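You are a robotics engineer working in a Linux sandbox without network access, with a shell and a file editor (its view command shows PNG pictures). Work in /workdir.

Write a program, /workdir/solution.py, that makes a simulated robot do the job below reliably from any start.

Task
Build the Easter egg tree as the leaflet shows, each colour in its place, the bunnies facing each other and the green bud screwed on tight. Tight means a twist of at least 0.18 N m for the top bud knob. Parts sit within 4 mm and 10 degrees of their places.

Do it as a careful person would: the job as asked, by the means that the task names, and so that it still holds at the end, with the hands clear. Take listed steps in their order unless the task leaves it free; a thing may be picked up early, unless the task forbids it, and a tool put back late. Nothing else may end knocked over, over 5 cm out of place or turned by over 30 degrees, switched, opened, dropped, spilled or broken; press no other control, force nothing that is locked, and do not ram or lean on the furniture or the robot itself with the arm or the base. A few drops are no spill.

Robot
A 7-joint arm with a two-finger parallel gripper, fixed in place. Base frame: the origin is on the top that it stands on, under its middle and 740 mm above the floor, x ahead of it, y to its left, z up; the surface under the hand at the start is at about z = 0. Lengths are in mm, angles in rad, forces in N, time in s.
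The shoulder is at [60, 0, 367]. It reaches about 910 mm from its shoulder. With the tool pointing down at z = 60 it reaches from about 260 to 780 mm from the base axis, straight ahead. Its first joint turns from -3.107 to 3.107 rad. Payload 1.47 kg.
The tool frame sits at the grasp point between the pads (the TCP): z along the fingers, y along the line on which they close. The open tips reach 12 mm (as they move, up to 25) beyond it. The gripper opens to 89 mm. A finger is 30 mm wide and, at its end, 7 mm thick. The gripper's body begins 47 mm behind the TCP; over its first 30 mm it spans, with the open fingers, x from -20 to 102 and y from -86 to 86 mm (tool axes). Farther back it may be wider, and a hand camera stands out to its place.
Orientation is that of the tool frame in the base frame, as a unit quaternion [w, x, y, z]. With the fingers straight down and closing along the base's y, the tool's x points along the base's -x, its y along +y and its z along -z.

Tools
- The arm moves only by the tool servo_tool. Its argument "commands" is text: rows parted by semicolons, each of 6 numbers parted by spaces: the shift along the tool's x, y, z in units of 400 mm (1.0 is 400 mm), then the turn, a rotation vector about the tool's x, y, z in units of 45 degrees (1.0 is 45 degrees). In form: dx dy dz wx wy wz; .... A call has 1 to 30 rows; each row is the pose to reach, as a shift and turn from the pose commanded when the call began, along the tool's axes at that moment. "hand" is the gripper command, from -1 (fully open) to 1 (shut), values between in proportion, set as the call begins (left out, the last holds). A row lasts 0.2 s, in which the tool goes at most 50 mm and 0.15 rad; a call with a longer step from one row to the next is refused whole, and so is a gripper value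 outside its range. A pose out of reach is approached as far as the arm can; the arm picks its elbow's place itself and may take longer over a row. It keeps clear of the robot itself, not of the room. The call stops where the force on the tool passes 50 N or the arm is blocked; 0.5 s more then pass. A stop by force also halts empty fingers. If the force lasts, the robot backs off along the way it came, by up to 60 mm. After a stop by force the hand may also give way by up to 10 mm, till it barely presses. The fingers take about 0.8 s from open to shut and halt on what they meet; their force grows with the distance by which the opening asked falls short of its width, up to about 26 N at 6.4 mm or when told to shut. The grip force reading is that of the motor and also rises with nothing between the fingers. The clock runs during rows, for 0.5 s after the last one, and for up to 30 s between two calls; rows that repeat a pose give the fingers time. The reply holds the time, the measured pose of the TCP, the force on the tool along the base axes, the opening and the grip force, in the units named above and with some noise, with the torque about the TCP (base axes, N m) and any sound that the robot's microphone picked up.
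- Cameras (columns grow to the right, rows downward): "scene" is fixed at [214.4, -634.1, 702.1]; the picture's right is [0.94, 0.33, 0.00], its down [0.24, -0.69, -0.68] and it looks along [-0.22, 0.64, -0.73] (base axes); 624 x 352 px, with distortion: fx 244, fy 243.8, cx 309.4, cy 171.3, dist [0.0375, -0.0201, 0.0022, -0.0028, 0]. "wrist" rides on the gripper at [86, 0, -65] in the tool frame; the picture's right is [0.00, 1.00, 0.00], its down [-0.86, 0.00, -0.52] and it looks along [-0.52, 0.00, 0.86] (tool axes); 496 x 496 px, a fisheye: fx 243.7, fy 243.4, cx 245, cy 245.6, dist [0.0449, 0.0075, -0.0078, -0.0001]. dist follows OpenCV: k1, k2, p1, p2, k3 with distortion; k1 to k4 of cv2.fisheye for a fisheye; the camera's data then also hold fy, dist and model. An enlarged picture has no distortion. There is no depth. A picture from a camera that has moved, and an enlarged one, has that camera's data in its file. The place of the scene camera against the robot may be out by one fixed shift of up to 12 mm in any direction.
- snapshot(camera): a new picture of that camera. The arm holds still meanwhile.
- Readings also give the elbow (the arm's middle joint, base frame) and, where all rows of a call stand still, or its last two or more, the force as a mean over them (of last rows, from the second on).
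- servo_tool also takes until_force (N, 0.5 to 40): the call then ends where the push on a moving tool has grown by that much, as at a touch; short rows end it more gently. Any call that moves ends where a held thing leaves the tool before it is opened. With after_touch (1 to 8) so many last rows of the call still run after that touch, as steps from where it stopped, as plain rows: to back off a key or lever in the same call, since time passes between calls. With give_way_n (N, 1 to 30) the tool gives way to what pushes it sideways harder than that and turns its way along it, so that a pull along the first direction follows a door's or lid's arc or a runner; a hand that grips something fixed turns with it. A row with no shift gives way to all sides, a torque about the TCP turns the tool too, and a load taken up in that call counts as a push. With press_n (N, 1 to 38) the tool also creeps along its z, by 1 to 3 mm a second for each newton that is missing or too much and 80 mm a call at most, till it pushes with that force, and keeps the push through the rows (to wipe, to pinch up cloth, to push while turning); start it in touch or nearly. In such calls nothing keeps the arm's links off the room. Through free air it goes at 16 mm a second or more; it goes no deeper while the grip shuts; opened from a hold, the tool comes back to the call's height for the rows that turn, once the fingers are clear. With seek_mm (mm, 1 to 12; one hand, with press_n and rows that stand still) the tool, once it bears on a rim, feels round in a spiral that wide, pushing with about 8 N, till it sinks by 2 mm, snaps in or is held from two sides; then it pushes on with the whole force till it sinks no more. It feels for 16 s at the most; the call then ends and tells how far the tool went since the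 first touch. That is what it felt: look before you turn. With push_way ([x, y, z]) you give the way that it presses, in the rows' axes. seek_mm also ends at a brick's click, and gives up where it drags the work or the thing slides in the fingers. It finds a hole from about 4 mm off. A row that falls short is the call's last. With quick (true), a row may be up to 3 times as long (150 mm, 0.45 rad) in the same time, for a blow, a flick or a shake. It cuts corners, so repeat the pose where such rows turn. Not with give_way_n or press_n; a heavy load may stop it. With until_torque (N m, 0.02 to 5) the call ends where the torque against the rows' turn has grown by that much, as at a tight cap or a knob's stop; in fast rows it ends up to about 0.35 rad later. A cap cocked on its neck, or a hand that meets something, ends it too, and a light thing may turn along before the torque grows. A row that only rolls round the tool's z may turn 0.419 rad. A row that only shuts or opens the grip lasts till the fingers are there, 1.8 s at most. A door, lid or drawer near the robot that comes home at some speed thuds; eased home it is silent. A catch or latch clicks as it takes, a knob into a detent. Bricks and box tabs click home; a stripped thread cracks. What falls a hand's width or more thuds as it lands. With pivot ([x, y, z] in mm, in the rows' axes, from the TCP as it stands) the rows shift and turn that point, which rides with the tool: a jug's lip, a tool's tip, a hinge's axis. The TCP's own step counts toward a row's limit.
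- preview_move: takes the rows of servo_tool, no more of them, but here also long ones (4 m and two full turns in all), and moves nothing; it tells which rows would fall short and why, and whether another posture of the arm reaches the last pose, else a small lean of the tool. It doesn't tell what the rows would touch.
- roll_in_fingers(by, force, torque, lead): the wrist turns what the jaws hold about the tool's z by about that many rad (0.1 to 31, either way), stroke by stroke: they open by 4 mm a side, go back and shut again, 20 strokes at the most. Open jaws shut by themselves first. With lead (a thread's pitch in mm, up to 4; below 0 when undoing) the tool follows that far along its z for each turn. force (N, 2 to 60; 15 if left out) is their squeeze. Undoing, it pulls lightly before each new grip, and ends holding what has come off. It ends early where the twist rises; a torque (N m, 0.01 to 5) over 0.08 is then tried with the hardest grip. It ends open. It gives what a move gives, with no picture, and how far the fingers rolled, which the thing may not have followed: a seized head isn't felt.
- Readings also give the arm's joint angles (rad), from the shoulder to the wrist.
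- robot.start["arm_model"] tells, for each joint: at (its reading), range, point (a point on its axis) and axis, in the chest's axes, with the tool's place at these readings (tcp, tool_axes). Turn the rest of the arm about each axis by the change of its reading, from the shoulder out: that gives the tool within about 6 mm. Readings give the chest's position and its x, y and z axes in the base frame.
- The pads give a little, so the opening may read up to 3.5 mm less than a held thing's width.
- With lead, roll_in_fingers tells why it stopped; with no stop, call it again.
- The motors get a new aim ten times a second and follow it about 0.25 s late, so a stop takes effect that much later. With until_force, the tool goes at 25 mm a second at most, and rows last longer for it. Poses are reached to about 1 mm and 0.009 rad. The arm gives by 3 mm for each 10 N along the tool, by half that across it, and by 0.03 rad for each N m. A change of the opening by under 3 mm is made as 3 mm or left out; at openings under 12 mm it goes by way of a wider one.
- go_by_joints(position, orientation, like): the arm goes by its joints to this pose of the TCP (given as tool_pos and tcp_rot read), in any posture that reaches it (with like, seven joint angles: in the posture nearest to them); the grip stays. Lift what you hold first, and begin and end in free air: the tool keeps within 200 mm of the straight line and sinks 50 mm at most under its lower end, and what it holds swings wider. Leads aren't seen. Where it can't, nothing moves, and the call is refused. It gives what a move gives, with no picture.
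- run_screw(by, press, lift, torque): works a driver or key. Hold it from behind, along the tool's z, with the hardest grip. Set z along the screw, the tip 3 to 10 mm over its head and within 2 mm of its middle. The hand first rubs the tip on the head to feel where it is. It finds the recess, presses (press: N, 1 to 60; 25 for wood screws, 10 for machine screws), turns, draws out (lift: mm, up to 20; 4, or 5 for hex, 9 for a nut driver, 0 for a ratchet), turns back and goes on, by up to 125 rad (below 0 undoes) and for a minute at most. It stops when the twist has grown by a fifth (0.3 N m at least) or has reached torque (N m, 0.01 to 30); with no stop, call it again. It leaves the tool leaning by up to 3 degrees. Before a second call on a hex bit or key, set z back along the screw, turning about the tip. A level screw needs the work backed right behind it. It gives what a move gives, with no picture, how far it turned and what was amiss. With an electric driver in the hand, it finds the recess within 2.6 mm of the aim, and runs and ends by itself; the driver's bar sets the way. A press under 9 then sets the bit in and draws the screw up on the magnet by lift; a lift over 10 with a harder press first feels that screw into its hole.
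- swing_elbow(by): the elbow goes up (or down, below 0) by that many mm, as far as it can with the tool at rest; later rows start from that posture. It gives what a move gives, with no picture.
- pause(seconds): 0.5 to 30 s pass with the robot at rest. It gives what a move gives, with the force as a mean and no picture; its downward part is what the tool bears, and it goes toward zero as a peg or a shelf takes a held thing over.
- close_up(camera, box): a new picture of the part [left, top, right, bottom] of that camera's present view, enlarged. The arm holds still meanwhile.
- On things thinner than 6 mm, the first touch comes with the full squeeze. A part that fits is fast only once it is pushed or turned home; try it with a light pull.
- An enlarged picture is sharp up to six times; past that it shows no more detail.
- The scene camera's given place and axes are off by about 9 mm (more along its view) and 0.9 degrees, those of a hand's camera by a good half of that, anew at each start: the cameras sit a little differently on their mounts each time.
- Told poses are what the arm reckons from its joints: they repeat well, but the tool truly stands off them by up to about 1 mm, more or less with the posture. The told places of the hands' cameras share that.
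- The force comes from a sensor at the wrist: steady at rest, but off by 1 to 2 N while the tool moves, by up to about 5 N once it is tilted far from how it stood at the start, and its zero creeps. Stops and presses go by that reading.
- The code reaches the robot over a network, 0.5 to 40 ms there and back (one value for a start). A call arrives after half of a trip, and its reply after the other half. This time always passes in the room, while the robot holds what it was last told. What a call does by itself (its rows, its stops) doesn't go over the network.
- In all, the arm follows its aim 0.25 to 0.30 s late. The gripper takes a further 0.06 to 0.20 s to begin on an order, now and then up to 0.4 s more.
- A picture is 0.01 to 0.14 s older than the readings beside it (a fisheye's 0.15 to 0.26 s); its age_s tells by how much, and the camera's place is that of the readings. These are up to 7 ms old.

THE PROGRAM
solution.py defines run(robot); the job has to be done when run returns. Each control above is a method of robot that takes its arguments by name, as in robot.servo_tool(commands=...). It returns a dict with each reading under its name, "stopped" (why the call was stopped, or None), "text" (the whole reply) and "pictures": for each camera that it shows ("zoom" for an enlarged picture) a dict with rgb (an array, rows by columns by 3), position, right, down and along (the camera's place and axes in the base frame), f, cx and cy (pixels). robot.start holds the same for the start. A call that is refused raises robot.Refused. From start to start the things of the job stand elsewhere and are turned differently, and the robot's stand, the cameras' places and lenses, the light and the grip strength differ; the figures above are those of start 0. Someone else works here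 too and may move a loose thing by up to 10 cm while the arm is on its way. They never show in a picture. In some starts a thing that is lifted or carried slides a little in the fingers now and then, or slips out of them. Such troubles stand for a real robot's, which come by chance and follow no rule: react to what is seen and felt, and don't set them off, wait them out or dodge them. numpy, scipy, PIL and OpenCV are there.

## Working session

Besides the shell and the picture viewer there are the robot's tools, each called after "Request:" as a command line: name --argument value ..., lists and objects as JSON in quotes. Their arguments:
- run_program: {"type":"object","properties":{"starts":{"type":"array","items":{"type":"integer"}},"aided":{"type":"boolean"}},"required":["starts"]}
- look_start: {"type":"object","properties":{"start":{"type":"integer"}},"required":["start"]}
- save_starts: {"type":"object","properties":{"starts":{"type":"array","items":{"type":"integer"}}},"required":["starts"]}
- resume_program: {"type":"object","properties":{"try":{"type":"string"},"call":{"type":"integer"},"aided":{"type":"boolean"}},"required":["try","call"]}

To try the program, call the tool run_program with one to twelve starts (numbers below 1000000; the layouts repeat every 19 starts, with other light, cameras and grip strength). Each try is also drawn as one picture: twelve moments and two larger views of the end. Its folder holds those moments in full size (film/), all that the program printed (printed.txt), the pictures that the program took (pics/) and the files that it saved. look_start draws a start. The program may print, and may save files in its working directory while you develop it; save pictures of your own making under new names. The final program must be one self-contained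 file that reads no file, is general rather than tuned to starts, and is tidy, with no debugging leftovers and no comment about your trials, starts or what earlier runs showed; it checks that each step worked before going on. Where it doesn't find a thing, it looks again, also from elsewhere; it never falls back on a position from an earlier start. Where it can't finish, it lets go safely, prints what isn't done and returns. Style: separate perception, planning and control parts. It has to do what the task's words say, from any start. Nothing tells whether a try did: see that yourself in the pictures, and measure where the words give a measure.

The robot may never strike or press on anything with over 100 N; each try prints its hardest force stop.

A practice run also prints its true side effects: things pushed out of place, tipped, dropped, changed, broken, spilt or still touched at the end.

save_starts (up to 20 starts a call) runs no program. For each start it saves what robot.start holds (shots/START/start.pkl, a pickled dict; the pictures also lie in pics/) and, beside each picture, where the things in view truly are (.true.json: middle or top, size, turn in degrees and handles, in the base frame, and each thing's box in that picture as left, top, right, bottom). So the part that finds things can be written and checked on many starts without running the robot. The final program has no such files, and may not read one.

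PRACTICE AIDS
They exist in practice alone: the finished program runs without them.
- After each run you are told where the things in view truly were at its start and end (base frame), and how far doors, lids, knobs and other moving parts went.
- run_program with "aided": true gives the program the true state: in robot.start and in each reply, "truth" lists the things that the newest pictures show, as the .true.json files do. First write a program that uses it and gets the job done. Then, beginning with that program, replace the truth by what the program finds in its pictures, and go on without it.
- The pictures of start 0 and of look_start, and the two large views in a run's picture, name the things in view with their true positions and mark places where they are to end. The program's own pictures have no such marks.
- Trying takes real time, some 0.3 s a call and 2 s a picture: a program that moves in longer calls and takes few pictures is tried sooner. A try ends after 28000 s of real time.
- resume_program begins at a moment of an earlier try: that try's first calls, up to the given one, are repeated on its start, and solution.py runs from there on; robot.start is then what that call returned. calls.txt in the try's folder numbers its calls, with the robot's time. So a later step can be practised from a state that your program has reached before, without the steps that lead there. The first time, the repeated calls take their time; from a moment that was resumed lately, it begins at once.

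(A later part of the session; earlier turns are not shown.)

```bash
cd /workdir; cat src/c_perception.py | sed -n 1,480p
```

```text
# ======================================================================================
# Perception
# ======================================================================================

# Each colour: log(R/G) and log(B/G) against the table's wood, their spread, and the range of its log brightness.
COLOURS = {
    "wood": (0.0, 0.0, 0.035, -1.3, 0.6), "timber": (0.15, -0.18, 0.035, -0.7, 0.4),
    "brown": (0.24, -0.17, 0.06, -2.0, -0.4), "clay": (0.44, -0.18, 0.06, -1.3, 0.2),
    "red": (1.05, 0.2, 0.17, -1.6, 0.2), "white": (-0.1, 0.21, 0.04, -0.7, 1.0),
    "green": (-0.38, -0.24, 0.06, -1.4, 0.4), "leaf": (-0.66, -0.3, 0.08, -1.8, 0.2),
    "blue": (-0.54, 0.5, 0.11, -1.2, 0.6), "purple": (0.1, 0.7, 0.1, -1.2, 0.6),
    "pink": (0.36, 0.37, 0.08, -1.0, 0.6), "yellow": (0.02, -0.75, 0.12, -1.2, 0.5),
    "dark": (-0.08, 0.15, 0.1, -5.0, -1.2), "glossy brown": (0.15, 0.0, 0.035, -1.3, -0.45),
}
COLOUR_INDEX = {name: i for i, name in enumerate(COLOURS)}
COLOUR_TABLE = np.array(list(COLOURS.values()), np.float32).T
MOUNT_SPREAD = [6, 6, 6, 0.5, 0.5, 0.5]
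LOOKALIKES = {"brown": ["glossy brown", "timber"], "timber": ["brown"], "clay": ["red"], "green": ["leaf"], "leaf": ["green"]}


@dataclass(eq=False)
class Thing:
    """A thing of some kind at a pose: in the base frame, or in the tool's frame if it is in the hand."""

    kind: Kind
    pose: np.ndarray
    in_hand: bool = False

    @property
    def centre(self):
        return apply(self.pose, self.kind.centre)

    @property
    def upright(self):
        return self.pose[2, 2] > 0.9


def log_colour(rgb):
    logs = np.log(np.maximum(rgb, 0) + 3)
    return logs[..., 0] - logs[..., 1], logs[..., 2] - logs[..., 1], logs.mean(-1)


def wood_colour(views):
    """The log colour of the table in these views, or None where too little of it shows."""
    u, v, light = log_colour(np.concatenate([view.image[::3, ::3].reshape(-1, 3) for view in views]))
    wood = (u > 0.02) & (u < 0.25) & (v < -0.16) & (v > -0.42) & (light > 4.1)
    return np.array([np.median(channel[wood]) for channel in (u, v, light)]) if wood.mean() > 0.04 else None


class Camera:
    """What is known of the hand camera: the error of its mount and the colour of the table's wood."""

    def __init__(self):
        self.error, self.calibrated = np.eye(4), False
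        self.wood = np.array([0.13, -0.27, 4.8])

    @property
    def mount(self):
        return CAMERA_MOUNT @ self.error


class View:
    """A picture of the hand camera, with the pose of the hand that took it, its fingers and what they held."""

    def __init__(self, camera, picture, gap, held=None):
        self.camera, self.picture, self.gap = camera, picture, gap
        self.hand = [Thing(fingers_kind(gap), UPRIGHT, True)] + ([held] if held else [])
        left, _, right = np.linalg.svd(np.c_[picture["right"], picture["down"], picture["along"]])
        self.tool = pose(picture["position"], left @ right) @ inv(CAMERA_MOUNT)
        self.place = tuple(np.round(np.asarray(picture["position"]) / 2))
        self.size, self.wide = np.array(picture["rgb"].shape[1::-1]), picture.get("model") == "fisheye"
        wood = wood_colour([self])
        self.wood_light = camera.wood[2] if wood is None else wood[2]

    @property
    @functools.lru_cache(maxsize=6)
    def image(self):
        return cv2.GaussianBlur(self.picture["rgb"].astype(np.float32), (0, 0), 0.7)

    def sees(self, thing):
        """The pose of a thing in the camera's frame."""
        return inv(self.camera.mount if thing.in_hand else self.tool @ self.camera.mount) @ thing.pose

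    def pixels(self, points):
        return project(self.picture, points)

    def contains(self, pixels, border):
        inside = ((pixels > border) & (pixels < self.size - 1 - border)).all(-1)
        if self.wide:
            inside &= norm(pixels - self.size / 2, axis=-1) < 0.53 * self.size[0]
        return inside

    def shares(self, rgb):
        """For each pixel, how likely each of the colours is."""
        u, v, light = (channel[..., None] for channel in log_colour(rgb))
        mean_u, mean_v, spread, darkest, brightest = COLOUR_TABLE
        variance = spread**2 + (1.5 * np.exp(-light)) ** 2
        light = light - np.float32(self.wood_light)
        u, v = u - np.float32(self.camera.wood[0]), v - np.float32(self.camera.wood[1])
        misfit = np.sqrt(((u - mean_u) ** 2 + (v - mean_v) ** 2) / (variance + 0.05**2)
                         + (light - np.clip(light, darkest, brightest)) ** 2 / 0.2**2)
        likelihood = np.exp(-2.5 * (misfit - misfit.min(-1, keepdims=True)))
        return likelihood / likelihood.sum(-1, keepdims=True)

    def colours(self):
        """For each of the colours, a picture of how likely it is, as bytes."""
        strips = [np.round(255 * self.shares(strip)).astype(np.uint8) for strip in np.array_split(self.image, 32)]
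        return np.concatenate(strips).transpose(2, 0, 1).copy()

    def share(self, names):
        """How likely each pixel is to show one of these colours."""
        return self.colours[[COLOUR_INDEX[name] for name in names]].sum(0, np.float32) / np.float32(255)


def project(picture, points):
    """The pixels of points that are given in the camera's frame."""
    if picture.get("model") == "fisheye":
        off_axis = np.hypot(points[..., 0], points[..., 1]) + 1e-9
        angle = np.arctan2(off_axis, points[..., 2]).clip(max=1.5)
        plane = points[..., :2] * (angle * np.polyval([*picture["dist"][3::-1], 1], angle**2) / off_axis)[..., None]
    else:
        plane = points[..., :2] / np.maximum(points[..., 2:], 1.0)
    return plane * [picture["f"], picture.get("fy", picture["f"])] + [picture["cx"], picture["cy"]]


def share_of(shares, colour):
    """The share of a colour and of those that pass for it; in the shade, brown and leaf green look just dark."""
    names = [colour, *LOOKALIKES.get(colour, [])] + ["dark"] * (colour in ("brown", "leaf"))
    return sum(shares[..., COLOUR_INDEX[name]] for name in names)


def sample(image, pixels, how=cv2.INTER_LINEAR):
    pixels = pixels.astype(np.float32)
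    return cv2.remap(image, pixels[..., 0], pixels[..., 1], how, borderMode=cv2.BORDER_REPLICATE)


def hidden(view, points, things, margin):
    """Which points, given in the camera's frame, one of the things covers."""
    covered = np.zeros(len(points), bool)
    directions = unit(points)
    for thing in things:
        frame = view.sees(thing)
        centre = apply(frame, thing.kind.centre)
        near = ~covered & (norm(np.cross(directions, centre), axis=1) < thing.kind.radius + 2 * margin)
        if near.any():
            back = inv(frame)
            local = apply(back, points[near])
            covered[near] = np.any([solid.hides(back[:3, 3], local, margin) for solid in thing.kind.solids], 0)
    return covered


# ---- Fitting models to the edges in pictures ----------------------------------------------------


class Guess:
    """A thing whose pose is to be fitted. spread: how far it may be off along and about the axes of frame."""

    def __init__(self, thing, spread, frame=None, views=None):
        self.thing, self.first, self.views = thing, thing.pose, views
        self.frame = pose(thing.centre) if frame is None else frame
        self.spread = np.r_[spread[:3], np.radians(spread[3:])]
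        self.tally = {}  # for each view: how many points of its outline lie on edges, and of how many

    def support(self, views=None):
        """The share of its outline that lies on edges of the pictures."""
        good, sought = np.sum([(0, 0)] + [self.tally.get(view, (0, 0)) for view in views or self.tally], 0)
        return good / max(sought, 15)

    def move(self, change):
        self.thing.pose = self.frame @ from_vector(change) @ inv(self.frame) @ self.first


def outline_samples(view, thing, others, spacing):
    """Points on the visible outline of a thing: (piece, points in its frame, pixels, outward normals)."""
    frame = view.sees(thing)
    eye = inv(frame)[:3, 3]
    for piece in [solid for solid in thing.kind.solids if solid.colour] + thing.kind.rims:
        ends = piece.outline(eye)
        ends = ends[(apply(frame, ends)[..., 2] > 15).all(1)]
        if not len(ends):
            continue
        lengths = norm(np.diff(view.pixels(apply(frame, ends)), axis=1)[:, 0], axis=1).clip(1e-6, 3000)
        total = np.cumsum(lengths)
        at = np.arange(spacing / 2, total[-1], spacing)
        edge = np.searchsorted(total, at)
        way = ends[edge, 1] - ends[edge, 0]
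        points = ends[edge, 1] - ((total[edge] - at) / lengths[edge])[:, None] * way
        pixels = view.pixels(apply(frame, points))
        keep = view.contains(pixels, 8)
        for solid in thing.kind.solids:
            if solid is not piece and isinstance(piece, Solid) and keep.any():
                keep[keep] = ~solid.hides(eye, points[keep], 0.25)
        if keep.any():
            keep[keep] = ~hidden(view, apply(frame, points[keep]), others, 0.6)
        if keep.any():
            points, pixels, way = points[keep], pixels[keep], unit(way[keep])
            normals = unit(view.pixels(apply(frame, points + 0.1 * way)) - pixels)[:, ::-1] * [1, -1]
            inward = view.pixels(apply(frame, points + 0.1 * unit(piece.centre - points))) - pixels
            yield piece, points, pixels, -normals * np.sign((normals * inward).sum(1))[:, None]


def find_edges(view, piece, pixels, normals, reach):
    """Along each normal, the offset to the edge where the colour of a piece, or an opening, ends."""
    steps = np.arange(-np.ceil(reach.max()) - 4, np.ceil(reach.max()) + 4.1, 0.5)
    lines = pixels[:, None] + steps[:, None] * normals[:, None]
    across = 1.5 * (normals[:, ::-1] * [1, -1])[:, None]
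    profile = sum(sample(view.image, lines + k * across, cv2.INTER_CUBIC) for k in (-1, 0, 1)) / 3
    slope = profile[:, 10:-6] - profile[:, 6:-10]
    strength = norm(slope, axis=2)
    contrast = strength / (profile[:, 8:-8].mean(2) + 25)
    if piece.colour:
        shares = view.shares(profile)
        fits = np.max([(share[:, :-16] + share[:, 4:-12] - share[:, 12:-4] - share[:, 16:]) / 2
                       for share in (share_of(shares, piece.colour), -0.7 * shares[..., COLOUR_INDEX["wood"]])], 0)
        fits = np.maximum(fits, 0.3 * (contrast > 0.2))
    else:
        fits = np.where(slope.sum(2) > 0, 1.0, 1.0 - piece.dark)
    steps = steps[8:-8]
    usable = (fits > 0.25) & (contrast > 0.05) & (abs(steps) <= reach[:, None])
    usable[:, 1:-1] &= (strength[:, 1:-1] >= strength[:, :-2]) & (strength[:, 1:-1] > strength[:, 2:])
    usable[:, [0, -1]] = False
    score = usable * fits * np.sqrt(contrast) * np.exp(-((steps / reach[:, None]) ** 2))
    row, best = np.arange(len(pixels)), score.argmax(1).clip(1, len(steps) - 2)
    left, peak, right = (strength[row, best + k] for k in (-1, 0, 1))
    return steps[best] + 0.25 * (left - right) / np.minimum(left - 2 * peak + right, -1e-6), usable[row, best]


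def pixel_rates(view, points, normals):
    """How far the pixels go along their normals for each mm that the points go along the camera's axes."""
    here = view.pixels(points)
    return np.stack([((view.pixels(points + 0.01 * axis) - here) * normals).sum(1) / 0.01 for axis in np.eye(3)], 1)


def match_outline(view, thing, others, reach):
    """The outline's points, the edges found for them within reach (mm), and how many were looked for."""
    found, sought = [], 0
    for piece, points, pixels, normals in outline_samples(view, thing, others, 6):
        scale = norm(pixel_rates(view, apply(view.sees(thing), points), normals), axis=1)
        offsets, ok = find_edges(view, piece, pixels, normals, (max(reach, 2 * piece.tolerance) * scale).clip(2.5, 45))
        found.append(np.c_[points, pixels + offsets[:, None] * normals, normals, np.full(len(ok), piece.tolerance)][ok])
        sought += len(points)
    return np.vstack(found) if found else np.zeros((0, 8)), sought


def fit(guesses, views, around=(), reaches=(4, 2, 1, 0.6), mount_spread=None):
    """Moves the guessed things, and the camera's mount if it has a spread, till outlines lie on edges.

    Each place from which pictures were taken may be a little off as well, as the arm's told poses are.
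    """
    camera, first_error = views[0].camera, views[0].camera.error
    places = sorted({view.place for view in views})
    arm_spread = np.r_[[0.25] * 3, np.radians([0.05] * 3)] * (1 if len(places) > 1 else 1e-3)
    spreads = [guess.spread for guess in guesses] + [arm_spread] * len(places)
    spreads.append(np.full(6, 1e-7) if mount_spread is None else np.r_[mount_spread[:3], np.radians(mount_spread[3:])])
    prior = 1 / np.concatenate(spreads) ** 2
    state = np.zeros((len(spreads), 6))
    for reach in reaches:
        matches = []
        for (g, guess), view in itertools.product(enumerate(guesses), views):
            if guess.views is None or view in guess.views:
                others = [thing for thing in (*around, *view.hand) if thing is not guess.thing]
                place = len(guesses) + places.index(view.place)
                matches.append((g, place, view, *match_outline(view, guess.thing, others, reach)))
        for _ in range(4):
            curvature, gradient = np.diag(prior), prior * state.ravel()
            for g, place, view, found, sought in matches:
                guesses[g].tally[view] = 0, sought
                if not len(found):
                    continue
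                thing = guesses[g].thing
                frame = view.sees(thing) if thing.in_hand else from_vector(state[place]) @ view.sees(thing)
                points = apply(frame, found[:, :3])
                rates = pixel_rates(view, points, found[:, 5:7])
                scale = norm(rates, axis=1)
                misses = ((view.pixels(points) - found[:, 3:5]) * found[:, 5:7]).sum(1) / scale
                rates /= scale[:, None]
                noise = np.hypot(0.4 / scale, found[:, 7])
                guesses[g].tally[view] = (abs(misses) < 3 * noise).sum(), sought
                noise = np.maximum(noise, reach / 4)
                weights = min(1, 60 / sought) / (noise**2 + misses**2)
                to_guess = inv(guesses[g].frame) @ thing.pose @ inv(frame)
                turned = rates @ to_guess[:3, :3].T
                jacobian = np.zeros((len(points), len(spreads), 6))
                jacobian[:, g] = np.c_[turned, np.cross(apply(to_guess, points) - state[g, :3], turned)]
                jacobian[:, -1] = -np.c_[rates, np.cross(points, rates)]
                jacobian[:, place] = 0 if thing.in_hand else -jacobian[:, -1]
                jacobian = jacobian.reshape(len(points), -1)
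                curvature = curvature + jacobian.T @ (weights[:, None] * jacobian)
                gradient = gradient + jacobian.T @ (weights * misses)
            state -= np.linalg.solve(curvature, gradient).reshape(-1, 6)
            for guess, change in zip(guesses, state):
                guess.move(change)
            camera.error = first_error @ from_vector(state[-1])


# ---- Finding things by their silhouettes --------------------------------------------------------


def paint(canvas, pixels, value):
    """Fills the convex hull of the pixels."""
    hull = cv2.convexHull(np.clip(pixels, -3000, 3000).astype(np.float32))
    cv2.fillConvexPoly(canvas, np.round(hull * 16).astype(np.int32), value, cv2.LINE_8, 4)


def ground_grid(centre, cells, cell):
    """Points on a level square that reaches so many cells each way from centre; rows run along y."""
    y, x = np.mgrid[-cells:cells + 1, -cells:cells + 1] * cell
    return np.dstack([x, y, 0 * x]) + centre


PLAN = ground_grid((300, 0, 0), 230, 4)


class Evidence:
    """The colours in a view, less the pixels that lie beyond the table or that known things account for."""

    def __init__(self, view, known=(), table=None, raised=False):
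        """With raised, it is for things that may lie on the stand or lean on something."""
        self.view, self.raised = view, raised
        self.camera = view.tool @ view.camera.mount
        pixels = np.dstack(np.meshgrid(*map(np.arange, view.size)))
        self.telling = view.contains(pixels, 1).astype(np.uint8)
        if table:
            edge = rectangle(*(2 * table.half - 24))
            self.telling *= self.silhouette([prism(edge, -0.1, 0)], view.sees(Thing(None, table.frame)))
        for thing in view.hand:
            self.cover(thing, 5)
        for thing in known:
            self.cover(thing)

    def silhouette(self, solids, frame):
        mask = np.zeros(self.telling.shape, np.uint8)
        for solid in solids:
            ends = apply(frame, solid.outline(inv(frame)[:3, 3]))
            points = np.linspace(ends[:, 0], ends[:, 1], 2 + int(solid.radius / 6)).reshape(-1, 3)
            points[:, 2] = points[:, 2].clip(min=3)
            if (points[:, 2] > 3).any():
                paint(mask, self.view.pixels(points), 1)
        return mask

    def cover(self, thing, grow=2):
        mask = self.silhouette(thing.kind.solids, self.view.sees(thing))
        self.telling[cv2.dilate(mask, np.ones((2 * grow + 1,) * 2, np.uint8)) > 0] = 0

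    def share(self, colour):
        """How likely each pixel is to show a thing of that colour; the bore of a brown sleeve looks dark."""
        names = [colour, *LOOKALIKES.get(colour, [])] + ["dark"] * (colour == "brown")
        return self.view.share([name for name in names if not self.raised or name not in ("green", "dark")])

    def verdict(self, colour):
        """Per pixel: 1 where the colour shows, -0.8 where the bare table does, -0.4 elsewhere."""
        return 1.4 * self.share(colour) - 0.4 - 0.4 * self.share("wood")

    def pixels(self, points):
        local = apply(inv(self.camera), points)
        return np.where(local[..., 2:] > 10, self.view.pixels(local), -9).astype(np.float32)

    def plan_pixels(self):
        return self.pixels(PLAN + [0, 0, 32 if self.raised else 14]).clip(-9, 2000).astype(np.float16)

    def read(self, image, pixels):
        """The image's values at the pixels, and whether they tell anything."""
        telling = sample(self.telling.astype(np.float32), pixels)
        return sample(image, pixels) * telling, telling

    def sharpness(self, point):
        """Pixels for each mm at a point of the base frame; 0 where the view tells nothing near it."""
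        pixels = self.pixels(ground_grid(point, 2, 10))
        telling = sample(self.telling.astype(np.float32), pixels)
        if not telling[1:4, 1:4].any() or pixels.min() == -9:
            return 0.0
        area = abs(np.linalg.det([pixels[2, 3] - pixels[2, 2], pixels[3, 2] - pixels[2, 2]]))
        return np.sqrt(area) / 10 * telling.mean()


def overhead_map(evidence, colour):
    """The share of a colour over the whole workplace, just above the table, as the mean of all views."""
    shares = weights = 0
    for each in evidence:
        share, telling = each.read(each.share(colour), each.plan_pixels.astype(np.float32))
        weight = (each.view.picture["f"] / 250) ** 2
        shares, weights = shares + weight * share, weights + weight * telling
    return shares / np.maximum(weights, 0.9)


@dataclass(eq=False)
class Match:
    """A pose at which a kind explains so many square mm of colour, a share fill of its silhouette."""

    kind: Kind
    pose: np.ndarray
    area: float
    fill: float


def matches(evidence, kind, site, radius, cell):
    """The best place within radius of site for each attitude and turn of a kind, the best of all first."""
    site = np.asarray(site, float)
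    ranked = sorted(((each.sharpness(site + [0, 0, 10]), i) for i, each in enumerate(evidence)), reverse=True)
    chosen = [(evidence[i], sharpness) for sharpness, i in ranked[:6] if sharpness > 0.05]
    if not chosen:
        return []
    colours = [kind.colour, *LOOKALIKES.get(kind.colour, [])]
    solids = [solid for solid in kind.solids if solid.colour in colours]
    play = int(np.ceil(radius / cell))
    half = int((kind.radius + min(np.ptp(np.vstack([s.points for s in solids])[:, 2]), 90) + 8) / cell)
    grid = ground_grid(site, half + play, cell)
    patches = [each.read(each.verdict(kind.colour), each.pixels(grid)) for each, _ in chosen]
    weights = np.array([sharpness for _, sharpness in chosen]) ** 2
    weights /= weights.sum()

    def attempt(attitude, angle):
        rest = pose(site) @ turn("z", angle) @ kind.resting(attitude)
        clouds = [apply(rest, solid.points) - site for solid in solids]
        score, shadows = 0, []
        for (each, _), (verdict, _), weight in zip(chosen, patches, weights):
            eye, shadow = each.camera[:3, 3] - site, np.zeros((2 * half + 1,) * 2, np.float32)
            for cloud in clouds:
                stretch = eye[2] / np.maximum(eye[2] - cloud[:, 2:], 5)
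                paint(shadow, (eye[:2] + (cloud[:, :2] - eye[:2]) * stretch) / cell + half, 1)
            x, y, w, h = cv2.boundingRect(shadow.astype(np.uint8))
            if w:
                window = verdict[y:y + h + 2 * play, x:x + w + 2 * play].astype(np.float32)
                score = score + weight * cv2.matchTemplate(window, shadow[y:y + h, x:x + w], cv2.TM_CCORR)
            shadows.append(shadow)
        row, col = np.unravel_index(np.argmax(score), (2 * play + 1,) * 2)
        seen = sum(weight * (shadow * telling[row:row + 2 * half + 1, col:col + 2 * half + 1]).sum()
                   for shadow, (_, telling), weight in zip(shadows, patches, weights))
        return Match(kind, shift((col - play) * cell, (row - play) * cell) @ rest,
                     np.max(score) * cell**2, np.max(score) / max(seen, 1))

    step = 7.5 if kind.radius > 60 else 20
    found = []
    for attitude in kind.attitudes(evidence[0].raised):
        period = (kind.period or step) if attitude is UPRIGHT else 360
        tried = {angle: attempt(attitude, angle) for angle in np.arange(0, period, step)}
        best = max(tried, key=lambda angle: tried[angle].area)
        for centre in {best, (best + 180) % 360} & set(tried):
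            finer = [attempt(attitude, centre + k * step / 3) for k in (-1, 1) if len(tried) > 1]
            found.append(max([tried[centre], *finer], key=lambda match: match.area))
    return sorted(found, key=lambda match: -match.area)


def blobs(evidence, colour, blur=1):
    """The centres and radii of the patches of a colour on the table, the largest first; blur is in cells of the plan."""
    patches = cv2.blur(overhead_map(evidence, colour), (blur, blur)) > 0.4
    _, labels, stats, _ = cv2.connectedComponentsWithStats(patches.astype(np.uint8))
    order = [i for i in np.argsort(-stats[:, cv2.CC_STAT_AREA]) if i and stats[i, cv2.CC_STAT_AREA] >= 8]
    return [cv2.minEnclosingCircle(PLAN[labels == i][:, :2].astype(np.float32)) for i in order[:12]]


@dataclass(eq=False)
class Table:
    frame: np.ndarray
    half: np.ndarray

    def margin(self, points):
        """How far inside the table's edge the points are."""
        return (self.half - abs(apply(inv(self.frame), points)[..., :2])).min(-1)

    def headroom(self, points):
        """How far the points are from the room: a wall may stand at the far long edge, the others may be overhung."""
        across = self.half.argmin()
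        base, local = (apply(inv(self.frame), each)[..., across] for each in (FIRST_AXIS, points))
        return np.minimum(self.half[across] - 15 + np.sign(base) * local, self.margin(points) + 110)


def find_table(evidence):
    """The rectangle round the wood that is about as bright as the wood before the robot; the floor is darker."""
    grid, sums, weights = ground_grid((300, 0, 0), 200, 6), 0, 0
    for each in evidence:
        pixels = each.pixels(grid)
        share, telling = each.read(each.share("wood"), pixels)
        sums, weights = sums + np.array([share, each.read(each.view.image.mean(2), pixels)[0]]), weights + telling
    share, light = sums / weights.clip(1)
    before = (share > 0.7) & (norm(grid - [350, 0, 0], axis=2) < 230)
```

```bash
cd /workdir; cat src/c_perception.py | sed -n 480,900p
```

```text
    before = (share > 0.7) & (norm(grid - [350, 0, 0], axis=2) < 230)
    if before.sum() < 200:
        return None
    wood = (share > 0.7) & (light > 0.68 * np.median(light[before]))
    _, labels = cv2.connectedComponents(cv2.morphologyEx(wood.astype(np.uint8), cv2.MORPH_OPEN, np.ones((5, 5), np.uint8)))
    in_reach = (grid[..., 0] > 0) & (norm(grid - FIRST_AXIS, axis=2) < 500)
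    points = grid[np.isin(labels, labels[in_reach]) & (labels > 0)]
    angle = cv2.minAreaRect(points[:, :2].astype(np.float32))[2]
    bounds = {a: np.percentile(apply(turn("z", -a), points)[:, :2], [0.5, 99.5], axis=0)
              for a in angle + np.arange(-4, 4.1, 0.5)}
    angle = min(bounds, key=lambda a: np.ptp(bounds[a], axis=0).prod())
    return Table(turn("z", angle) @ shift(*bounds[angle].mean(0)), np.ptp(bounds[angle], axis=0) / 2 + 4)


def find_large(evidence, kind):
    """Rough poses for the stand or the leaflet, the best first: its matches on the largest broad patches of its colour."""
    found = [match for centre, radius in blobs(evidence, kind.colour, int(kind.radius / 12))[:2] if radius > 50
             for match in matches(evidence, kind, (*centre, 0), 100, 5)[:1]]
    best = max(found, key=lambda match: match.area, default=None)
    if best is None or best.fill < 0.3 or best.area < kind.radius**2 / 6:
        return []
    return [match.pose for match in matches(evidence, kind, (*best.pose[:2, 3], 0), 20, 3)]


def find_parts(evidence, kinds, floors, confirm):
    """Loose parts of the listed kinds: again and again the match that explains most, if the edges bear it out.

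    floors gives the heights that the ground may have at a place; confirm fits a thing to the edges and returns its support.
    Returns each part with its support.
    """
    found = {}
    for colour in dict.fromkeys(kind.colour for kind in sorted(kinds, key=lambda kind: -kind.radius)):
        wanted, tried = [kind for kind in kinds if kind.colour == colour], {}
        while wanted:
            options = []
            for (centre, radius), kind in itertools.product(blobs(evidence, colour), dict.fromkeys(wanted)):
                key = (kind, *np.round([*centre, radius]))
                if key not in tried and radius > 0.25 * kind.radius:
                    play = min(100, 15 + max(0, radius - 0.8 * kind.radius) + max(0, kind.radius - radius) * 0.6)
                    cell = 2.5 if max(play, kind.radius) > 60 else 1.5
                    tried[key] = [match for z in floors(centre) for match in matches(evidence, kind, (*centre, z), play, cell)
                                  if match.fill > 0.22 and match.area > 110]
                    tried[key].sort(key=lambda match: -match.area)
                options += [key] if tried.get(key) else []
            if not options:
                break
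            key = max(options, key=lambda key: tried[key][0].area)
            rivals = [(match.area, Thing(match.kind, match.pose)) for match in tried[key][:12]
                      if match.area > 0.7 * tried[key][0].area]
            rivals = [(confirm(thing), area * (1 if thing.upright else 0.85), thing) for area, thing in rivals]
            support, _, thing = max(rivals, key=lambda rival: rival[0] * rival[1])
            tried[key] = []
            if support > 0.5:
                found[thing] = support
                wanted.remove(thing.kind)
                for each in evidence:
                    each.cover(thing, 1)
                tried = {key: value for key, value in tried.items()
                         if norm(np.array(key[1:3]) - thing.centre[:2]) > key[3] + thing.kind.radius}
    return found


# ---- The scene ----------------------------------------------------------------------------------


def presence(view, thing, others):
    """The share of a thing's visible bulk that shows its colour; None if too little of it is in view."""
    solids = [solid for solid in thing.kind.solids if solid.colour == thing.kind.colour]
    points = np.vstack([solid.centre + scale * (solid.points[::3] - solid.centre) for solid in solids for scale in (0.3, 0.7)])
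    points = apply(view.sees(thing), points)
    pixels = view.pixels(points)
    seen = view.contains(pixels, 2) & (points[:, 2] > 10)
    seen[seen] = ~hidden(view, points[seen], [*others, *view.hand], 1.0)
    if seen.mean() < 0.15:
        return None
    return share_of(view.shares(sample(view.image, pixels[seen][None])), thing.kind.colour).mean()


def levelled(thing):
    """The pose of a lying round part, turned about its own axis so that its y is level."""
    if thing.upright or thing.kind.period:
        return thing.pose
    axis = thing.pose[:3, 2]
    side = unit(np.cross([0, 0, 1], axis))
    return pose(thing.pose[:3, 3], np.c_[np.cross(side, axis), side, axis])


class Scene:
    """Where everything is believed to be: the loose parts, and for each step that is done its part."""

    def __init__(self):
        self.base = Thing(ROBOT_BASE, UPRIGHT)
        self.table = self.leaflet = self.stand = None
        self.loose, self.built = [], {}

    def fixtures(self):
        return [thing for thing in (self.leaflet, self.stand, *self.built.values()) if thing]

    def things(self, without=None):
        return [thing for thing in self.fixtures() + self.loose if thing is not without]

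    def occluders(self):
        return [self.base, *self.things()]

    def seat(self, step):
        if step.support:
            return self.built[step.support].pose @ inv(step.support.seat) @ step.seat
        return self.stand.pose @ step.seat

    def floors(self, place):
        """The heights of what a loose part at that place may rest on: the table, the stand, or near its edge either."""
        beyond = (abs(apply(inv(self.stand.pose), (*place, 0))[:2]) - STAND.blocks[0].half[:2]).max()
        return [0.0] * int(beyond > -35) + [STAND_TOP] * int(beyond < 15)

    def move_stand(self, frame):
        """Gives the stand a new pose and takes the built parts along."""
        for thing in self.built.values():
            thing.pose = frame @ inv(self.stand.pose) @ thing.pose
        self.stand = Thing(STAND, frame)

    def find_table(self, views):
        """Finds the table in views of the whole workplace; returns whether it is known."""
        self.table = find_table([Evidence(view, [self.base]) for view in views if view.wide]) or self.table
        return bool(self.table)

    def find_stand(self, views):
        """Finds the stand in views of the whole workplace, and at first the camera's mount with it; returns whether it did."""
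        camera = views[0].camera
        if camera.calibrated and self.track_stand(views, 4) > 0.65:
            return True
        found = find_large([Evidence(view, [self.base], self.table) for view in views if view.wide], STAND)
        options, first_error = [(0, None, camera.error)], camera.error
        for frame, angle in itertools.product(found[:1], (0, 180)):
            guess, camera.error = Guess(Thing(STAND, frame @ turn("z", angle)), [8, 8, 1, 0.1, 0.1, 3]), first_error
            fit([guess], views, [self.base], (12, 8, 5, 3, 2), None if camera.calibrated else MOUNT_SPREAD)
            options.append((guess.support(), guess.thing.pose, camera.error))
        support, frame, camera.error = max(options, key=lambda option: option[0])
        if support > 0.45:
            self.move_stand(frame)
        return support > 0.45

    def find_leaflet(self, views):
        """Finds the leaflet; once it is known, it counts as moved only if that fits clearly better. Returns whether it is."""
        wide, options = [view for view in views if view.wide], []
        places = [(frame, 0.05) for frame in find_large([Evidence(view, [self.base], self.table) for view in wide], LEAFLET)]
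        for frame, handicap in places + ([(self.leaflet.pose, 0)] if self.leaflet else []):
            guess = Guess(Thing(LEAFLET, frame), [15, 15, 0.5, 0.1, 0.1, 4])
            fit([guess], wide, [self.base, self.stand], (20, 10, 5, 3))
            options.append((guess.support() - handicap, guess.thing))
        _, self.leaflet = max(options, key=lambda option: option[0], default=(0, None))
        return bool(self.leaflet)

    def calibrate(self, stand_views, finger_views):
        """Finds the error of the camera's mount from how it sees the stand and the fingers."""
        guesses = [Guess(view.hand[0], [0.3, 0.1, 0.3, 0.2, 0.2, 0.2], views=[view]) for view in finger_views]
        guesses.append(Guess(self.stand, [8, 8, 1, 0.1, 0.1, 3], views=stand_views))
        fit(guesses, stand_views + finger_views, self.occluders(), (8, 5, 3, 2, 1, 0.6), MOUNT_SPREAD)
        return min(guesses[-1].support([view]) for view in stand_views) > 0.5

    def find_loose(self, views, kinds):
        """Finds the parts of these kinds that lie about; returns the patches (centre, radius) that call for a closer look."""
        self.loose, patches = [], []
        for raised in (False, True):
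            known = [self.base, *self.things(self.stand), Thing(BARE_POST if raised else STAND, self.stand.pose)]
            evidence = [Evidence(view, known, self.table, raised) for view in views]
            floors = self.floors if raised else lambda place: [0.0]
            found = find_parts(evidence, kinds, floors, functools.partial(self.confirm, evidence))
            found = [part for part, support in found.items() if raised or part.upright or support > 0.65]
            self.loose += found
            kinds = list((Counter(kinds) - Counter(part.kind for part in found)).elements())
            patches += [(part.centre, part.kind.radius) for part in found if raised or not (part.upright or part.kind is BUD)]
            if not kinds:
                return patches
        return patches + [(np.array([*centre, 22]), kind.radius) for kind in dict.fromkeys(kinds)
                          for centre, _ in blobs(evidence, kind.colour)[:2]]

    def confirm(self, evidence, part):
        """Fits a part that was found by its colour, if need be as leaning; returns its support."""
        views = [each.view for each in sorted(evidence, key=lambda each: -each.sharpness(part.centre))[:5]]
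        support = self.locate(part, views, 4).support()
        sunk = -apply(part.pose, part.kind.points)[:, 2].min()
        support -= np.clip((sunk - 2) / 10, 0, 0.3) * (part.kind in BRANCHES and not part.upright)
        if 0.2 < support < 0.6 or evidence[0].raised:
            leaning = Guess(Thing(part.kind, part.pose), [5, 5, 8, 8, 8, 5])
            fit([leaning], views, self.occluders(), (10, 6, 4, 2, 1.2, 0.7))
            handicap = 0.05 if evidence[0].raised else 0.15
            if leaning.support() - handicap > support:
                support, part.pose = leaning.support() - handicap, levelled(leaning.thing)
        return support

    def locate(self, part, views, reach):
        """Fits a loose part that is at most about reach off."""
        lean, spin = (0.2, 5 if part.kind.period else 0.01) if part.upright else (3, 5)
        guess = Guess(part, [reach, reach, 1 if part.upright else 1.5, lean, lean, spin])
        fit([guess], views, self.occluders(), [r for r in (6, 4, 2) if r <= reach] + [1.2, 0.7])
        part.pose = levelled(part)
        return guess

    def track_stand(self, views, reach):
        """Fits the stand anew; returns its support."""
        frame = self.stand.pose
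        guess = Guess(Thing(STAND, frame), [reach, reach, 0.5, 0.08, 0.08, reach / 2], frame @ shift(*POST, 80))
        fit([guess], views, [self.base, *self.things(self.stand)], [r for r in (5, 3) if r <= 1.5 * reach] + [1.5, 0.7])
        if guess.support() > 0.4:
            self.move_stand(guess.thing.pose)
        return guess.support()

    def track_post(self, views):
        """Shifts the stand so that its post fits close views best: the rest of it is too far off to be seen as truly."""
        guess = Guess(Thing(BARE_POST, self.stand.pose), [1.5, 1.5, 0.3, 0.01, 0.01, 0.1], self.stand.pose @ shift(*POST))
        fit([guess], views, [self.base, *self.things(self.stand)], (2.5, 1.2, 0.6))
        if guess.support() > 0.7:
            self.move_stand(guess.thing.pose)

    def stand_is_gone(self, view):
        """Whether the view takes in enough of the stand's place and does not show it there."""
        guess = Guess(Thing(STAND, self.stand.pose), [2, 2, 0.5, 0.08, 0.08, 1])
        fit([guess], [view], [self.base, *self.things(self.stand)], (3, 1.5, 0.7))
        return guess.tally[view][1] > 25 and guess.support() < 0.3

    def track_branch(self, step, views):
        """Fits a built branch, which may have tipped to either side on the post; returns its support."""
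        branch, options = self.built[step], []
        seat = self.seat(step)
        level = seat @ turn("z", heading((inv(seat) @ branch.pose)[:2, 0])) @ shift(0, 0, BRANCH_THICKNESS / 2)
        for angle in (0, -ROCKING, ROCKING):
            self.place_branch(step, level @ turn("y", angle) @ shift(0, 0, -BRANCH_THICKNESS / 2))
            guess = Guess(branch, [0.6, 0.6, 0.7, 0.8, 0.8, 2], level)
            fit([guess], views, self.occluders(), (4, 2, 1.2, 0.7))
            options.append((guess.support(), branch.pose))
        support, frame = max(options, key=lambda option: option[0])
        self.place_branch(step, frame)
        return support

    def place_branch(self, step, frame):
        """Gives a built branch a new pose and takes its eggs along."""
        self.built[step].pose = frame
        for other, egg in self.built.items():
            if other.support is step:
                egg.pose = self.seat(other)

    def track_held(self, held, views, play):
        """Fits the part in the hand within play; it counts as having slid only if that fits clearly better."""
        tool, first = views[-1].tool, held.pose
        level = pose((0, 0, fingertip(views[-1].gap) - 12), tool[:3, :3].T) @ turn("z", heading(tool[:3, 1]) - 90)

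        def attempt(spread, reaches, handicap, slide=UPRIGHT):
            held.pose = level @ slide @ inv(level) @ first
            guess = Guess(held, spread, level)
            fit([guess], views, self.occluders(), reaches)
            return guess.support() - handicap, held.pose

        options = [attempt(play * np.array([1, 0.7, 1, 2, 2, 1.5]), (1.2, 0.7), 0),
                   attempt([1, 0.3, 4, 1, 5, 0.6], (6, 3, 1.5, 0.7), 0.13 if held.kind in BUNNIES else 0.1)]
        if max(support for support, _ in options) < 0.6:
            options += [attempt([1.5, 0.3, 3, 1, 6, 0.6], (4, 2, 1.2, 0.7), 0.13, shift(0, 0, -drop) @ turn("y", angle))
                        for drop in (0, 5, 10) for angle in (-25, -12, 0, 12, 25)]
            options += [attempt([3, 2, 3, 5, 5, 5], (6, 4, 2, 1.2, 0.7), 0.18, turn(axis, angle))
                        for axis in "xz" for angle in (-8, 8)]
        support, frame = max(options, key=lambda option: option[0])
        held.pose = frame if support > 0.4 else first
        return support

    def sits(self, step, views):
        """Whether the views show a built part at its place; None if they show too little of that place.

        It counts as out of place only if another pose fits clearly better.
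        """
        seat, others = self.seat(step), [self.base, *self.things(self.built[step])]
        part = Thing(step.kind, seat)
        shares = [share for view in views if (share := presence(view, part, others)) is not None]
        if not shares or np.median(shares) < 0.35:
            return False if shares else None
        options = []
        for play, reaches, handicap in ((0.2, (2, 0.8), 0), (1, (6, 3, 1.5, 0.8), 0.2)):
            guess = Guess(Thing(step.kind, seat), play * np.array([1.5, 1.5, 3, 2.5, 2.5, 2.5 if step.kind.period else 0.01]))
            fit([guess], views, others, reaches)
            options.append((guess.support() - handicap, guess.thing))
        support, part = max(options, key=lambda option: option[0])
        if support < 0.3:
            return None
        miss = part.centre - apply(seat, part.kind.centre)
        if step.support:
            play = norm(step.seat[:2, 3] - POST) * np.radians(ROCKING)
            miss[2] = max(0, abs((inv(self.stand.pose @ step.seat) @ part.pose)[2, 3]) - play)
        return bool(norm(miss) < PLACE_TOLERANCE and np.degrees(norm(to_vector(inv(seat) @ part.pose)[3:])) < ANGLE_TOLERANCE)

    def doubts(self, views):
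        """The built steps that the views do not show as done. What is on the post is proved by the part on top."""
        for step in self.built:
            if step.kind in BRANCHES:
                self.track_branch(step, views)
        topmost = [step for step in self.built if step.on_post][-1:]
        return [step for step in self.built if (not step.on_post or step in topmost) and self.sits(step, views) is False]

    def fell_home(self, step, views):
        """Whether a part that was lost on its way seems to have dropped into its place; if so, it counts as built."""
        self.built[step] = Thing(step.kind, self.seat(step))
        if not self.sits(step, views):
            del self.built[step]
        return step in self.built

    def intruded(self, view, place):
        """Whether the view shows colours near a place that no known thing accounts for."""
        evidence = Evidence(view, [], self.table)
        for thing in self.occluders():
            evidence.cover(thing, 9)
        bare = view.share(("wood", "timber", "dark"))
        strange, _ = evidence.read(1 - bare, evidence.pixels(ground_grid((*place[:2], 10), 45, 2)))
        return cv2.erode((strange > 0.7).astype(np.uint8), np.ones((6, 6), np.uint8), borderValue=0).any()
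```

```bash
cd /workdir; cat src/b_kit.py; cat dev/lib.py
```

```text
# ======================================================================================
# The kit, the leaflet's plan and the shape of the robot
# ======================================================================================

UPRIGHT = np.eye(4)
SIDEWAYS = turn("x", 90)  # draws a polygon in x and z out along y

STAND_TOP, POST_TOP, STUD_TOP = 22.0, 180.0, 194.0
POST, POST_WIDTH = (0.0, 20.0), 12.0
SLOT_X, RECESS_X, FRONT_ROW_Y = 90.0, 43.0, -34.0
SOCKET_DEPTH = 8.0
BRANCH_THICKNESS, PEG_TOP = 12.0, 23.0
ROCKING = 2.5  # how far a branch tips to either side on the post till the bud clamps it
THREAD_LEAD, THREAD_LENGTH = 1.25, 8.0
PLACE_TOLERANCE, ANGLE_TOLERANCE, TIGHT_TORQUE = 4.0, 10.0, 0.18


@dataclass(eq=False)
class Block:
    """An upright box with rounded corners, in its own frame: what the planner keeps clear of."""

    frame: np.ndarray
    half: np.ndarray
    corner: float = 0.0


def block(length, width, low, high, centre=(0, 0), corner=0.0):
    return Block(shift(*centre, (low + high) / 2), np.array([length, width, high - low]) / 2, corner)


def column(radius, low, high, centre=(0, 0)):
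    return block(2 * radius, 2 * radius, low, high, centre, radius)


@dataclass(eq=False)
class Kind:
    """A kind of thing. Its frame has the origin under its middle, and z up as it stands."""

    name: str
    colour: str
    solids: list
    blocks: list = field(default_factory=list)
    rims: list = field(default_factory=list)
    period: int = 0  # the turn about z after which it is the same again; 0 if it is round
    lying: list = field(default_factory=list)  # the turns that lay it down in its other ways of resting

    def __post_init__(self):
        self.points = np.vstack([solid.points for solid in self.solids])
        self.centre = (self.points.max(0) + self.points.min(0)) / 2
        self.radius = norm(self.points - self.centre, axis=1).max()

    def attitudes(self, propped=False):
        """The turns that give its ways of resting on level ground, or also those of leaning on something."""
        found = [UPRIGHT, *self.lying]
        if propped and not self.period:
            found += [turn("y", angle) for angle in (20, 40, 60, 120, 140, 160, 179)]
        elif propped and self.period == 360:
            found += [turn(axis, angle) @ side for side in self.lying[:2] for axis in "xy" for angle in (-55, -28, 28, 55)]
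        return found

    def resting(self, attitude):
        """The pose in which it rests in that attitude on z = 0, with its middle over the origin."""
        x, y, _ = apply(attitude, self.centre)
        return shift(-x, -y, -apply(attitude, self.points)[:, 2].min()) @ attitude


def egg_kind(colour):
    t = np.linspace(np.arccos(1 - 3.65 / 22.63), np.pi - 0.08, 18)
    z = -np.cos(t)
    profile = np.c_[16.1 * np.sin(t) * (1 - 0.14 * z - 0.02 * z * z), (z + 1) * 22.63 - 3.65]
    return Kind(colour + " egg", colour, [lathe(profile, colour)],
                [column(16.2, 0, 31), column(11, 31, 41.5)], lying=[turn("y", 98)])


def sleeve_kind(name, height):
    wall = lathe([(12.5, 0), (14, 1.5), (14, height - 1.5), (12.5, height)], "brown")
    return Kind(name, "brown", [wall], [column(14, 0, height)], [Bore(9, 1.5, height - 1.5)], lying=[turn("y", 90)])


def branch_kind(name, length, pegs):
    places = [(side * x, 0) for x in pegs for side in (-1, 1)]
    peg = [(3, BRANCH_THICKNESS), (3, PEG_TOP - 1.2), (2, PEG_TOP)]
    solids = [prism(rectangle(length, 28, corner=12), 0, BRANCH_THICKNESS, "white", bevel=0.6)]
    solids += [lathe(peg, "timber", place, 12) for place in places]
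    blocks = [block(length, 28, 0, BRANCH_THICKNESS, corner=12)] + [column(3, 0, PEG_TOP, place) for place in places]
    rims = [Rim(rectangle(12.6, 12.6), BRANCH_THICKNESS), Rim(rectangle(12.6, 12.6), 0, -1)]
    return Kind(name, "white", solids, blocks, rims, period=180, lying=[turn("x", 90), turn("x", 137.5)])


def bunny_kind(colour):
    pieces = [(rectangle(30, 14, (0, 7)), 7), (ellipse(-1.7, 25.7, 19.1, 16.4), 7), (ellipse(12.4, 42.5, 12.5, 9.4), 7),
              (ellipse(-20.25, 19.9, 5.4, 5.4), 4.75), (ellipse(3.25, 60.5, 3.8, 13.1, 20), 4.75),
              (ellipse(11.1, 62.7, 3.3, 12.6, -1), 4.75)]
    solids = [prism(polygon, -half, half, colour, 1.1, SIDEWAYS, 0.25) for polygon, half in pieces]
    blocks = [block(30, 14, 0, 14), block(51, 14, 12, 52), block(20, 10, 52, 76, (4.5, 0))]
    lying = [turn("x", 90), turn("x", -90), turn("y", 76.8), turn("y", -60.3), turn("y", -114.8)]
    return Kind(colour + " bunny", colour, solids, blocks, period=360, lying=lying)


EGGS = {colour: egg_kind(colour) for colour in ("blue", "pink", "yellow", "purple")}
SHORT_SLEEVE, LONG_SLEEVE = sleeve_kind("short sleeve", 22), sleeve_kind("long sleeve", 50)
LONG_BRANCH = branch_kind("long branch", 250, (60, 108))
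MEDIUM_BRANCH = branch_kind("medium branch", 176, (70,))
SHORT_BRANCH = branch_kind("short branch", 144, (56,))
BRANCHES = (LONG_BRANCH, MEDIUM_BRANCH, SHORT_BRANCH)
BUNNIES = WHITE_BUNNY, BROWN_BUNNY = bunny_kind("white"), bunny_kind("brown")
TULIP = Kind(
    "tulip", "clay",
    [lathe([(11.9, 0), (12.73, 0.86), (13.66, 21.3)], "clay"), lathe([(16.1, 21.3), (16.1, 26)], "clay"),
     lathe([(2, 26), (2, 43)], None, n=8),
     lathe([(2.5, 43), (8.1, 47), (9.1, 53), (6.6, 61)], "red", n=12, tolerance=1)],
    [column(14, 0, 22), column(16, 22, 27), column(9, 27, 61)], lying=[turn("y", 81.5), turn("y", 103)])
BUD = Kind(
    "bud", "leaf",
    [lathe([(13, 0), (14, 1), (14, 16)], "leaf"),
     lathe([(14, 16), (15.6, 22), (15.6, 32), (11, 41.4), (1.5, 52.2)], "leaf")],
    [column(15.6, 0, 40), column(10, 40, 52)], [Rim(circle(4), 0.5, -1)], lying=[turn("y", 88)])
STAND = Kind(
    "stand", "green",
    [prism(rectangle(259.6, 119.6, corner=20), 2, STAND_TOP, "green", bevel=0.3),
     prism(rectangle(POST_WIDTH, POST_WIDTH, POST, 0.9), STAND_TOP, POST_TOP, "timber"),
     lathe([(4, POST_TOP), (4, STUD_TOP - 1), (3, STUD_TOP)], "white", POST, 16)],
    [block(260, 120, 0, STAND_TOP, corner=4), block(POST_WIDTH, POST_WIDTH, 0, POST_TOP, POST), column(4, 0, STUD_TOP, POST)],
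    [Rim(polygon, STAND_TOP) for side in (-1, 1) for polygon in
     (rectangle(32, 16.1, (side * SLOT_X, FRONT_ROW_Y)), circle(14.05, (side * RECESS_X, FRONT_ROW_Y)))],
    period=360)
BARE_POST = Kind("post", "timber", STAND.solids[1:])

LEAFLET_FACE = shift(0, -103, 0) @ turn("x", -26.4)
LEAFLET = Kind(
    "leaflet", "white",
    [prism(rectangle(420, 2), 0, 297, "white", frame=LEAFLET_FACE), prism(rectangle(420, 190, (0, -8)), 0, 2, "white")],
    [Block(LEAFLET_FACE @ shift(0, 50, 148), np.array([215, 55, 154])), block(430, 120, 0, 272, (0, 80))], period=360)

FIRST_AXIS, POLE = np.array([60.0, 0.0, 0.0]), (-110.0, 170.0)
ROBOT_BASE = Kind(
    "robot base", "dark",
    [prism(rectangle(277, 348, (0.5, 44)), 72, 100), lathe([(114, 0), (114, 72)], None, n=24),
     lathe([(66, 100), (52, 420)], None, FIRST_AXIS[:2], 16), lathe([(45, 100), (30, 420)], None, POLE, 12)],
    [block(275, 346, 72, 100, (0.5, 44)), column(112, 0, 72), column(64, 100, 112, FIRST_AXIS[:2]),
     column(48, 100, 420, FIRST_AXIS[:2]), column(40, 100, 900, POLE)])

CAMERA_MOUNT = pose((86.3, 0, -64.5), np.array([[0, 1, 0], [-0.8559, 0, -0.5172], [-0.5172, 0, 0.8559]]).T)
WIDEST_GAP = 88.8


def fingertip(gap):
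    """How far the fingertips reach beyond the tool's origin."""
    return np.sqrt(55**2 - (gap / 2 - 9) ** 2) - 29.7


def fingers_kind(gap):
    """The fingers as the camera sees them; the links and the housing, without colour, only hide things."""
    tip, solids = fingertip(gap), []
    for side in (-1, 1):
        inner, frame = gap / 2, turn("x", -90) if side > 0 else turn("z", 180) @ turn("x", -90)
        solids += [prism(rectangle(29.2, 37.3, (0, 19.6 - tip), 2.6), inner, inner + 2, "dark", frame=frame),
                   prism(rectangle(32.2, 40, (0, 20 - tip), 3.7), inner + 2, inner + 6.95, "dark", frame=frame),
                   prism(rectangle(34, 26, (0, 33 - tip)), inner + 2, inner + 14, frame=frame),
                   prism(rectangle(44, 50, (0, 60 - tip)), inner - 2, inner + 50, frame=frame)]
    solids.append(prism(rectangle(56, 130, (4, 0)), -70, -44))
    return Kind("fingers", "dark", solids)


@dataclass(eq=False)
class Step:
    """One part of the leaflet: its place in the stand's frame, how far it slides in, and the step that it rests on."""

    kind: Kind
    seat: np.ndarray
    depth: float
    support: "Step" = None

    @property
    def on_post(self):
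        return np.allclose(self.seat[:2, 3], POST)


def leaflet_steps():
    steps = [Step(TULIP, shift(side * RECESS_X, FRONT_ROW_Y, STAND_TOP - SOCKET_DEPTH), SOCKET_DEPTH) for side in (-1, 1)]
    steps += [Step(kind, shift(side * SLOT_X, FRONT_ROW_Y, STAND_TOP - SOCKET_DEPTH) @ turn("z", 90 + 90 * side), SOCKET_DEPTH)
              for kind, side in ((WHITE_BUNNY, -1), (BROWN_BUNNY, 1))]
    height = STAND_TOP
    tiers = [(SHORT_SLEEVE, LONG_BRANCH, 0, {"pink": 60, "blue": 108}),
             (LONG_SLEEVE, MEDIUM_BRANCH, 90, {"yellow": 70}), (LONG_SLEEVE, SHORT_BRANCH, 0, {"purple": 56})]
    for sleeve, kind, angle, eggs in tiers:
        steps.append(Step(sleeve, shift(*POST, height), STUD_TOP - height))
        height += np.ptp(sleeve.points[:, 2])
        branch = Step(kind, shift(*POST, height) @ turn("z", angle), STUD_TOP - height)
        steps.append(branch)
        height += BRANCH_THICKNESS
        if kind is SHORT_BRANCH:
            steps.append(Step(BUD, shift(*POST, height), STUD_TOP - height))
        steps += [Step(EGGS[colour], branch.seat @ shift(side * x, 0, BRANCH_THICKNESS), PEG_TOP - BRANCH_THICKNESS, branch)
                  for colour, x in eggs.items() for side in (-1, 1)]
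    return steps
import glob,pickle,sys,time
sys.path.insert(0,'/workdir/dev')
for f in sorted(glob.glob('/workdir/src/[a-f]_*.py')): exec(compile(open(f).read(),f,'exec'))
from view import out
np.set_printoptions(precision=2,suppress=True,linewidth=170)
PAL=np.array([[200,170,120],[255,140,0],[110,50,20],[230,100,60],[255,0,0],[255,255,255],[120,200,100],[0,110,0],[60,120,255],[150,60,220],[255,130,190],[255,255,0],[0,0,0],[170,90,70]],float)
def classes(v): return (v.shares(v.image)@PAL).astype(np.uint8)
def load(r): return pickle.load(open(glob.glob(f'/workdir/runs/{r}/log.pkl')[0] if '_' in r else glob.glob(f'/workdir/runs/{r}*/log.pkl')[0],'rb'))
def draw(v,things,around=()):
    im=v.picture['rgb'].copy()
    for t in things:
        o=[a for a in around if a is not t]+([] if t.kind.name=='fingers' else [Thing(fingers_kind(v.gap),UPRIGHT,True)])
        for pc,X,u,n in outline_samples(v,t,o,5):
            for p in u: cv2.circle(im,tuple((p*16).astype(int)),10,(0,255,255),-1,cv2.LINE_AA,4)
    return im
def vec(T): v=to_vector(T); v[3:]=np.degrees(v[3:]); return v
KINDS={k.name:k for k in [s.kind for s in leaflet_steps()]+[STAND,LEAFLET,ROBOT_BASE]}
class Log:
    def __init__(s,r):
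        s.L=load(r); s.cam=Camera(); s.cache={}; s.fits=s.L['fits']; s.calls=s.L['calls']; s.cam.wood=s.fits[-1]['wood']; s.cam.error=s.fits[-1]['error']
    def gap(s,i):
        for n,k,r,t in s.calls[:s.L['pics'][i]['call']][::-1]:
            if 'finger_gap' in r: return r['finger_gap']
        return 88.9
    def view(s,i):
        if i not in s.cache:
            p=dict(s.L['pics'][i]); p['rgb']=cv2.imdecode(np.frombuffer(p['rgb'],np.uint8),1); s.cache[i]=View(s.cam,p,s.gap(i))
        return s.cache[i]
    def thing(s,t,gap=None): return Thing(fingers_kind(gap) if t[0]=='fingers' else KINDS[t[0]],t[1].copy(),t[2])
    def show(s,n,last=2):
        f=s.fits[n]; s.cam.error=f['error']; around=[s.thing(t) for t in f['around']]
        return [draw(s.view(i),[s.thing(g['thing'],gap) for g in f['guesses'] if not g['views'] or i in g['views']],around) for i,gap in f['views'][-last:]]
def scene_at(G,call=None):
    st=G.L['states'][call or max(G.L['states'])]; s=Scene(); s.table=Table(*st['table']); s.leaflet=Thing(LEAFLET,st['leaflet']); s.stand=Thing(STAND,st['stand']); G.cam.error=st['error']
    s.steps=leaflet_steps(); s.loose=[Thing(KINDS[n],p) for n,p,_ in st['loose']]; s.built={s.steps[i]:Thing(s.steps[i].kind,p) for i,p in st['built'].items()}; return s
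```

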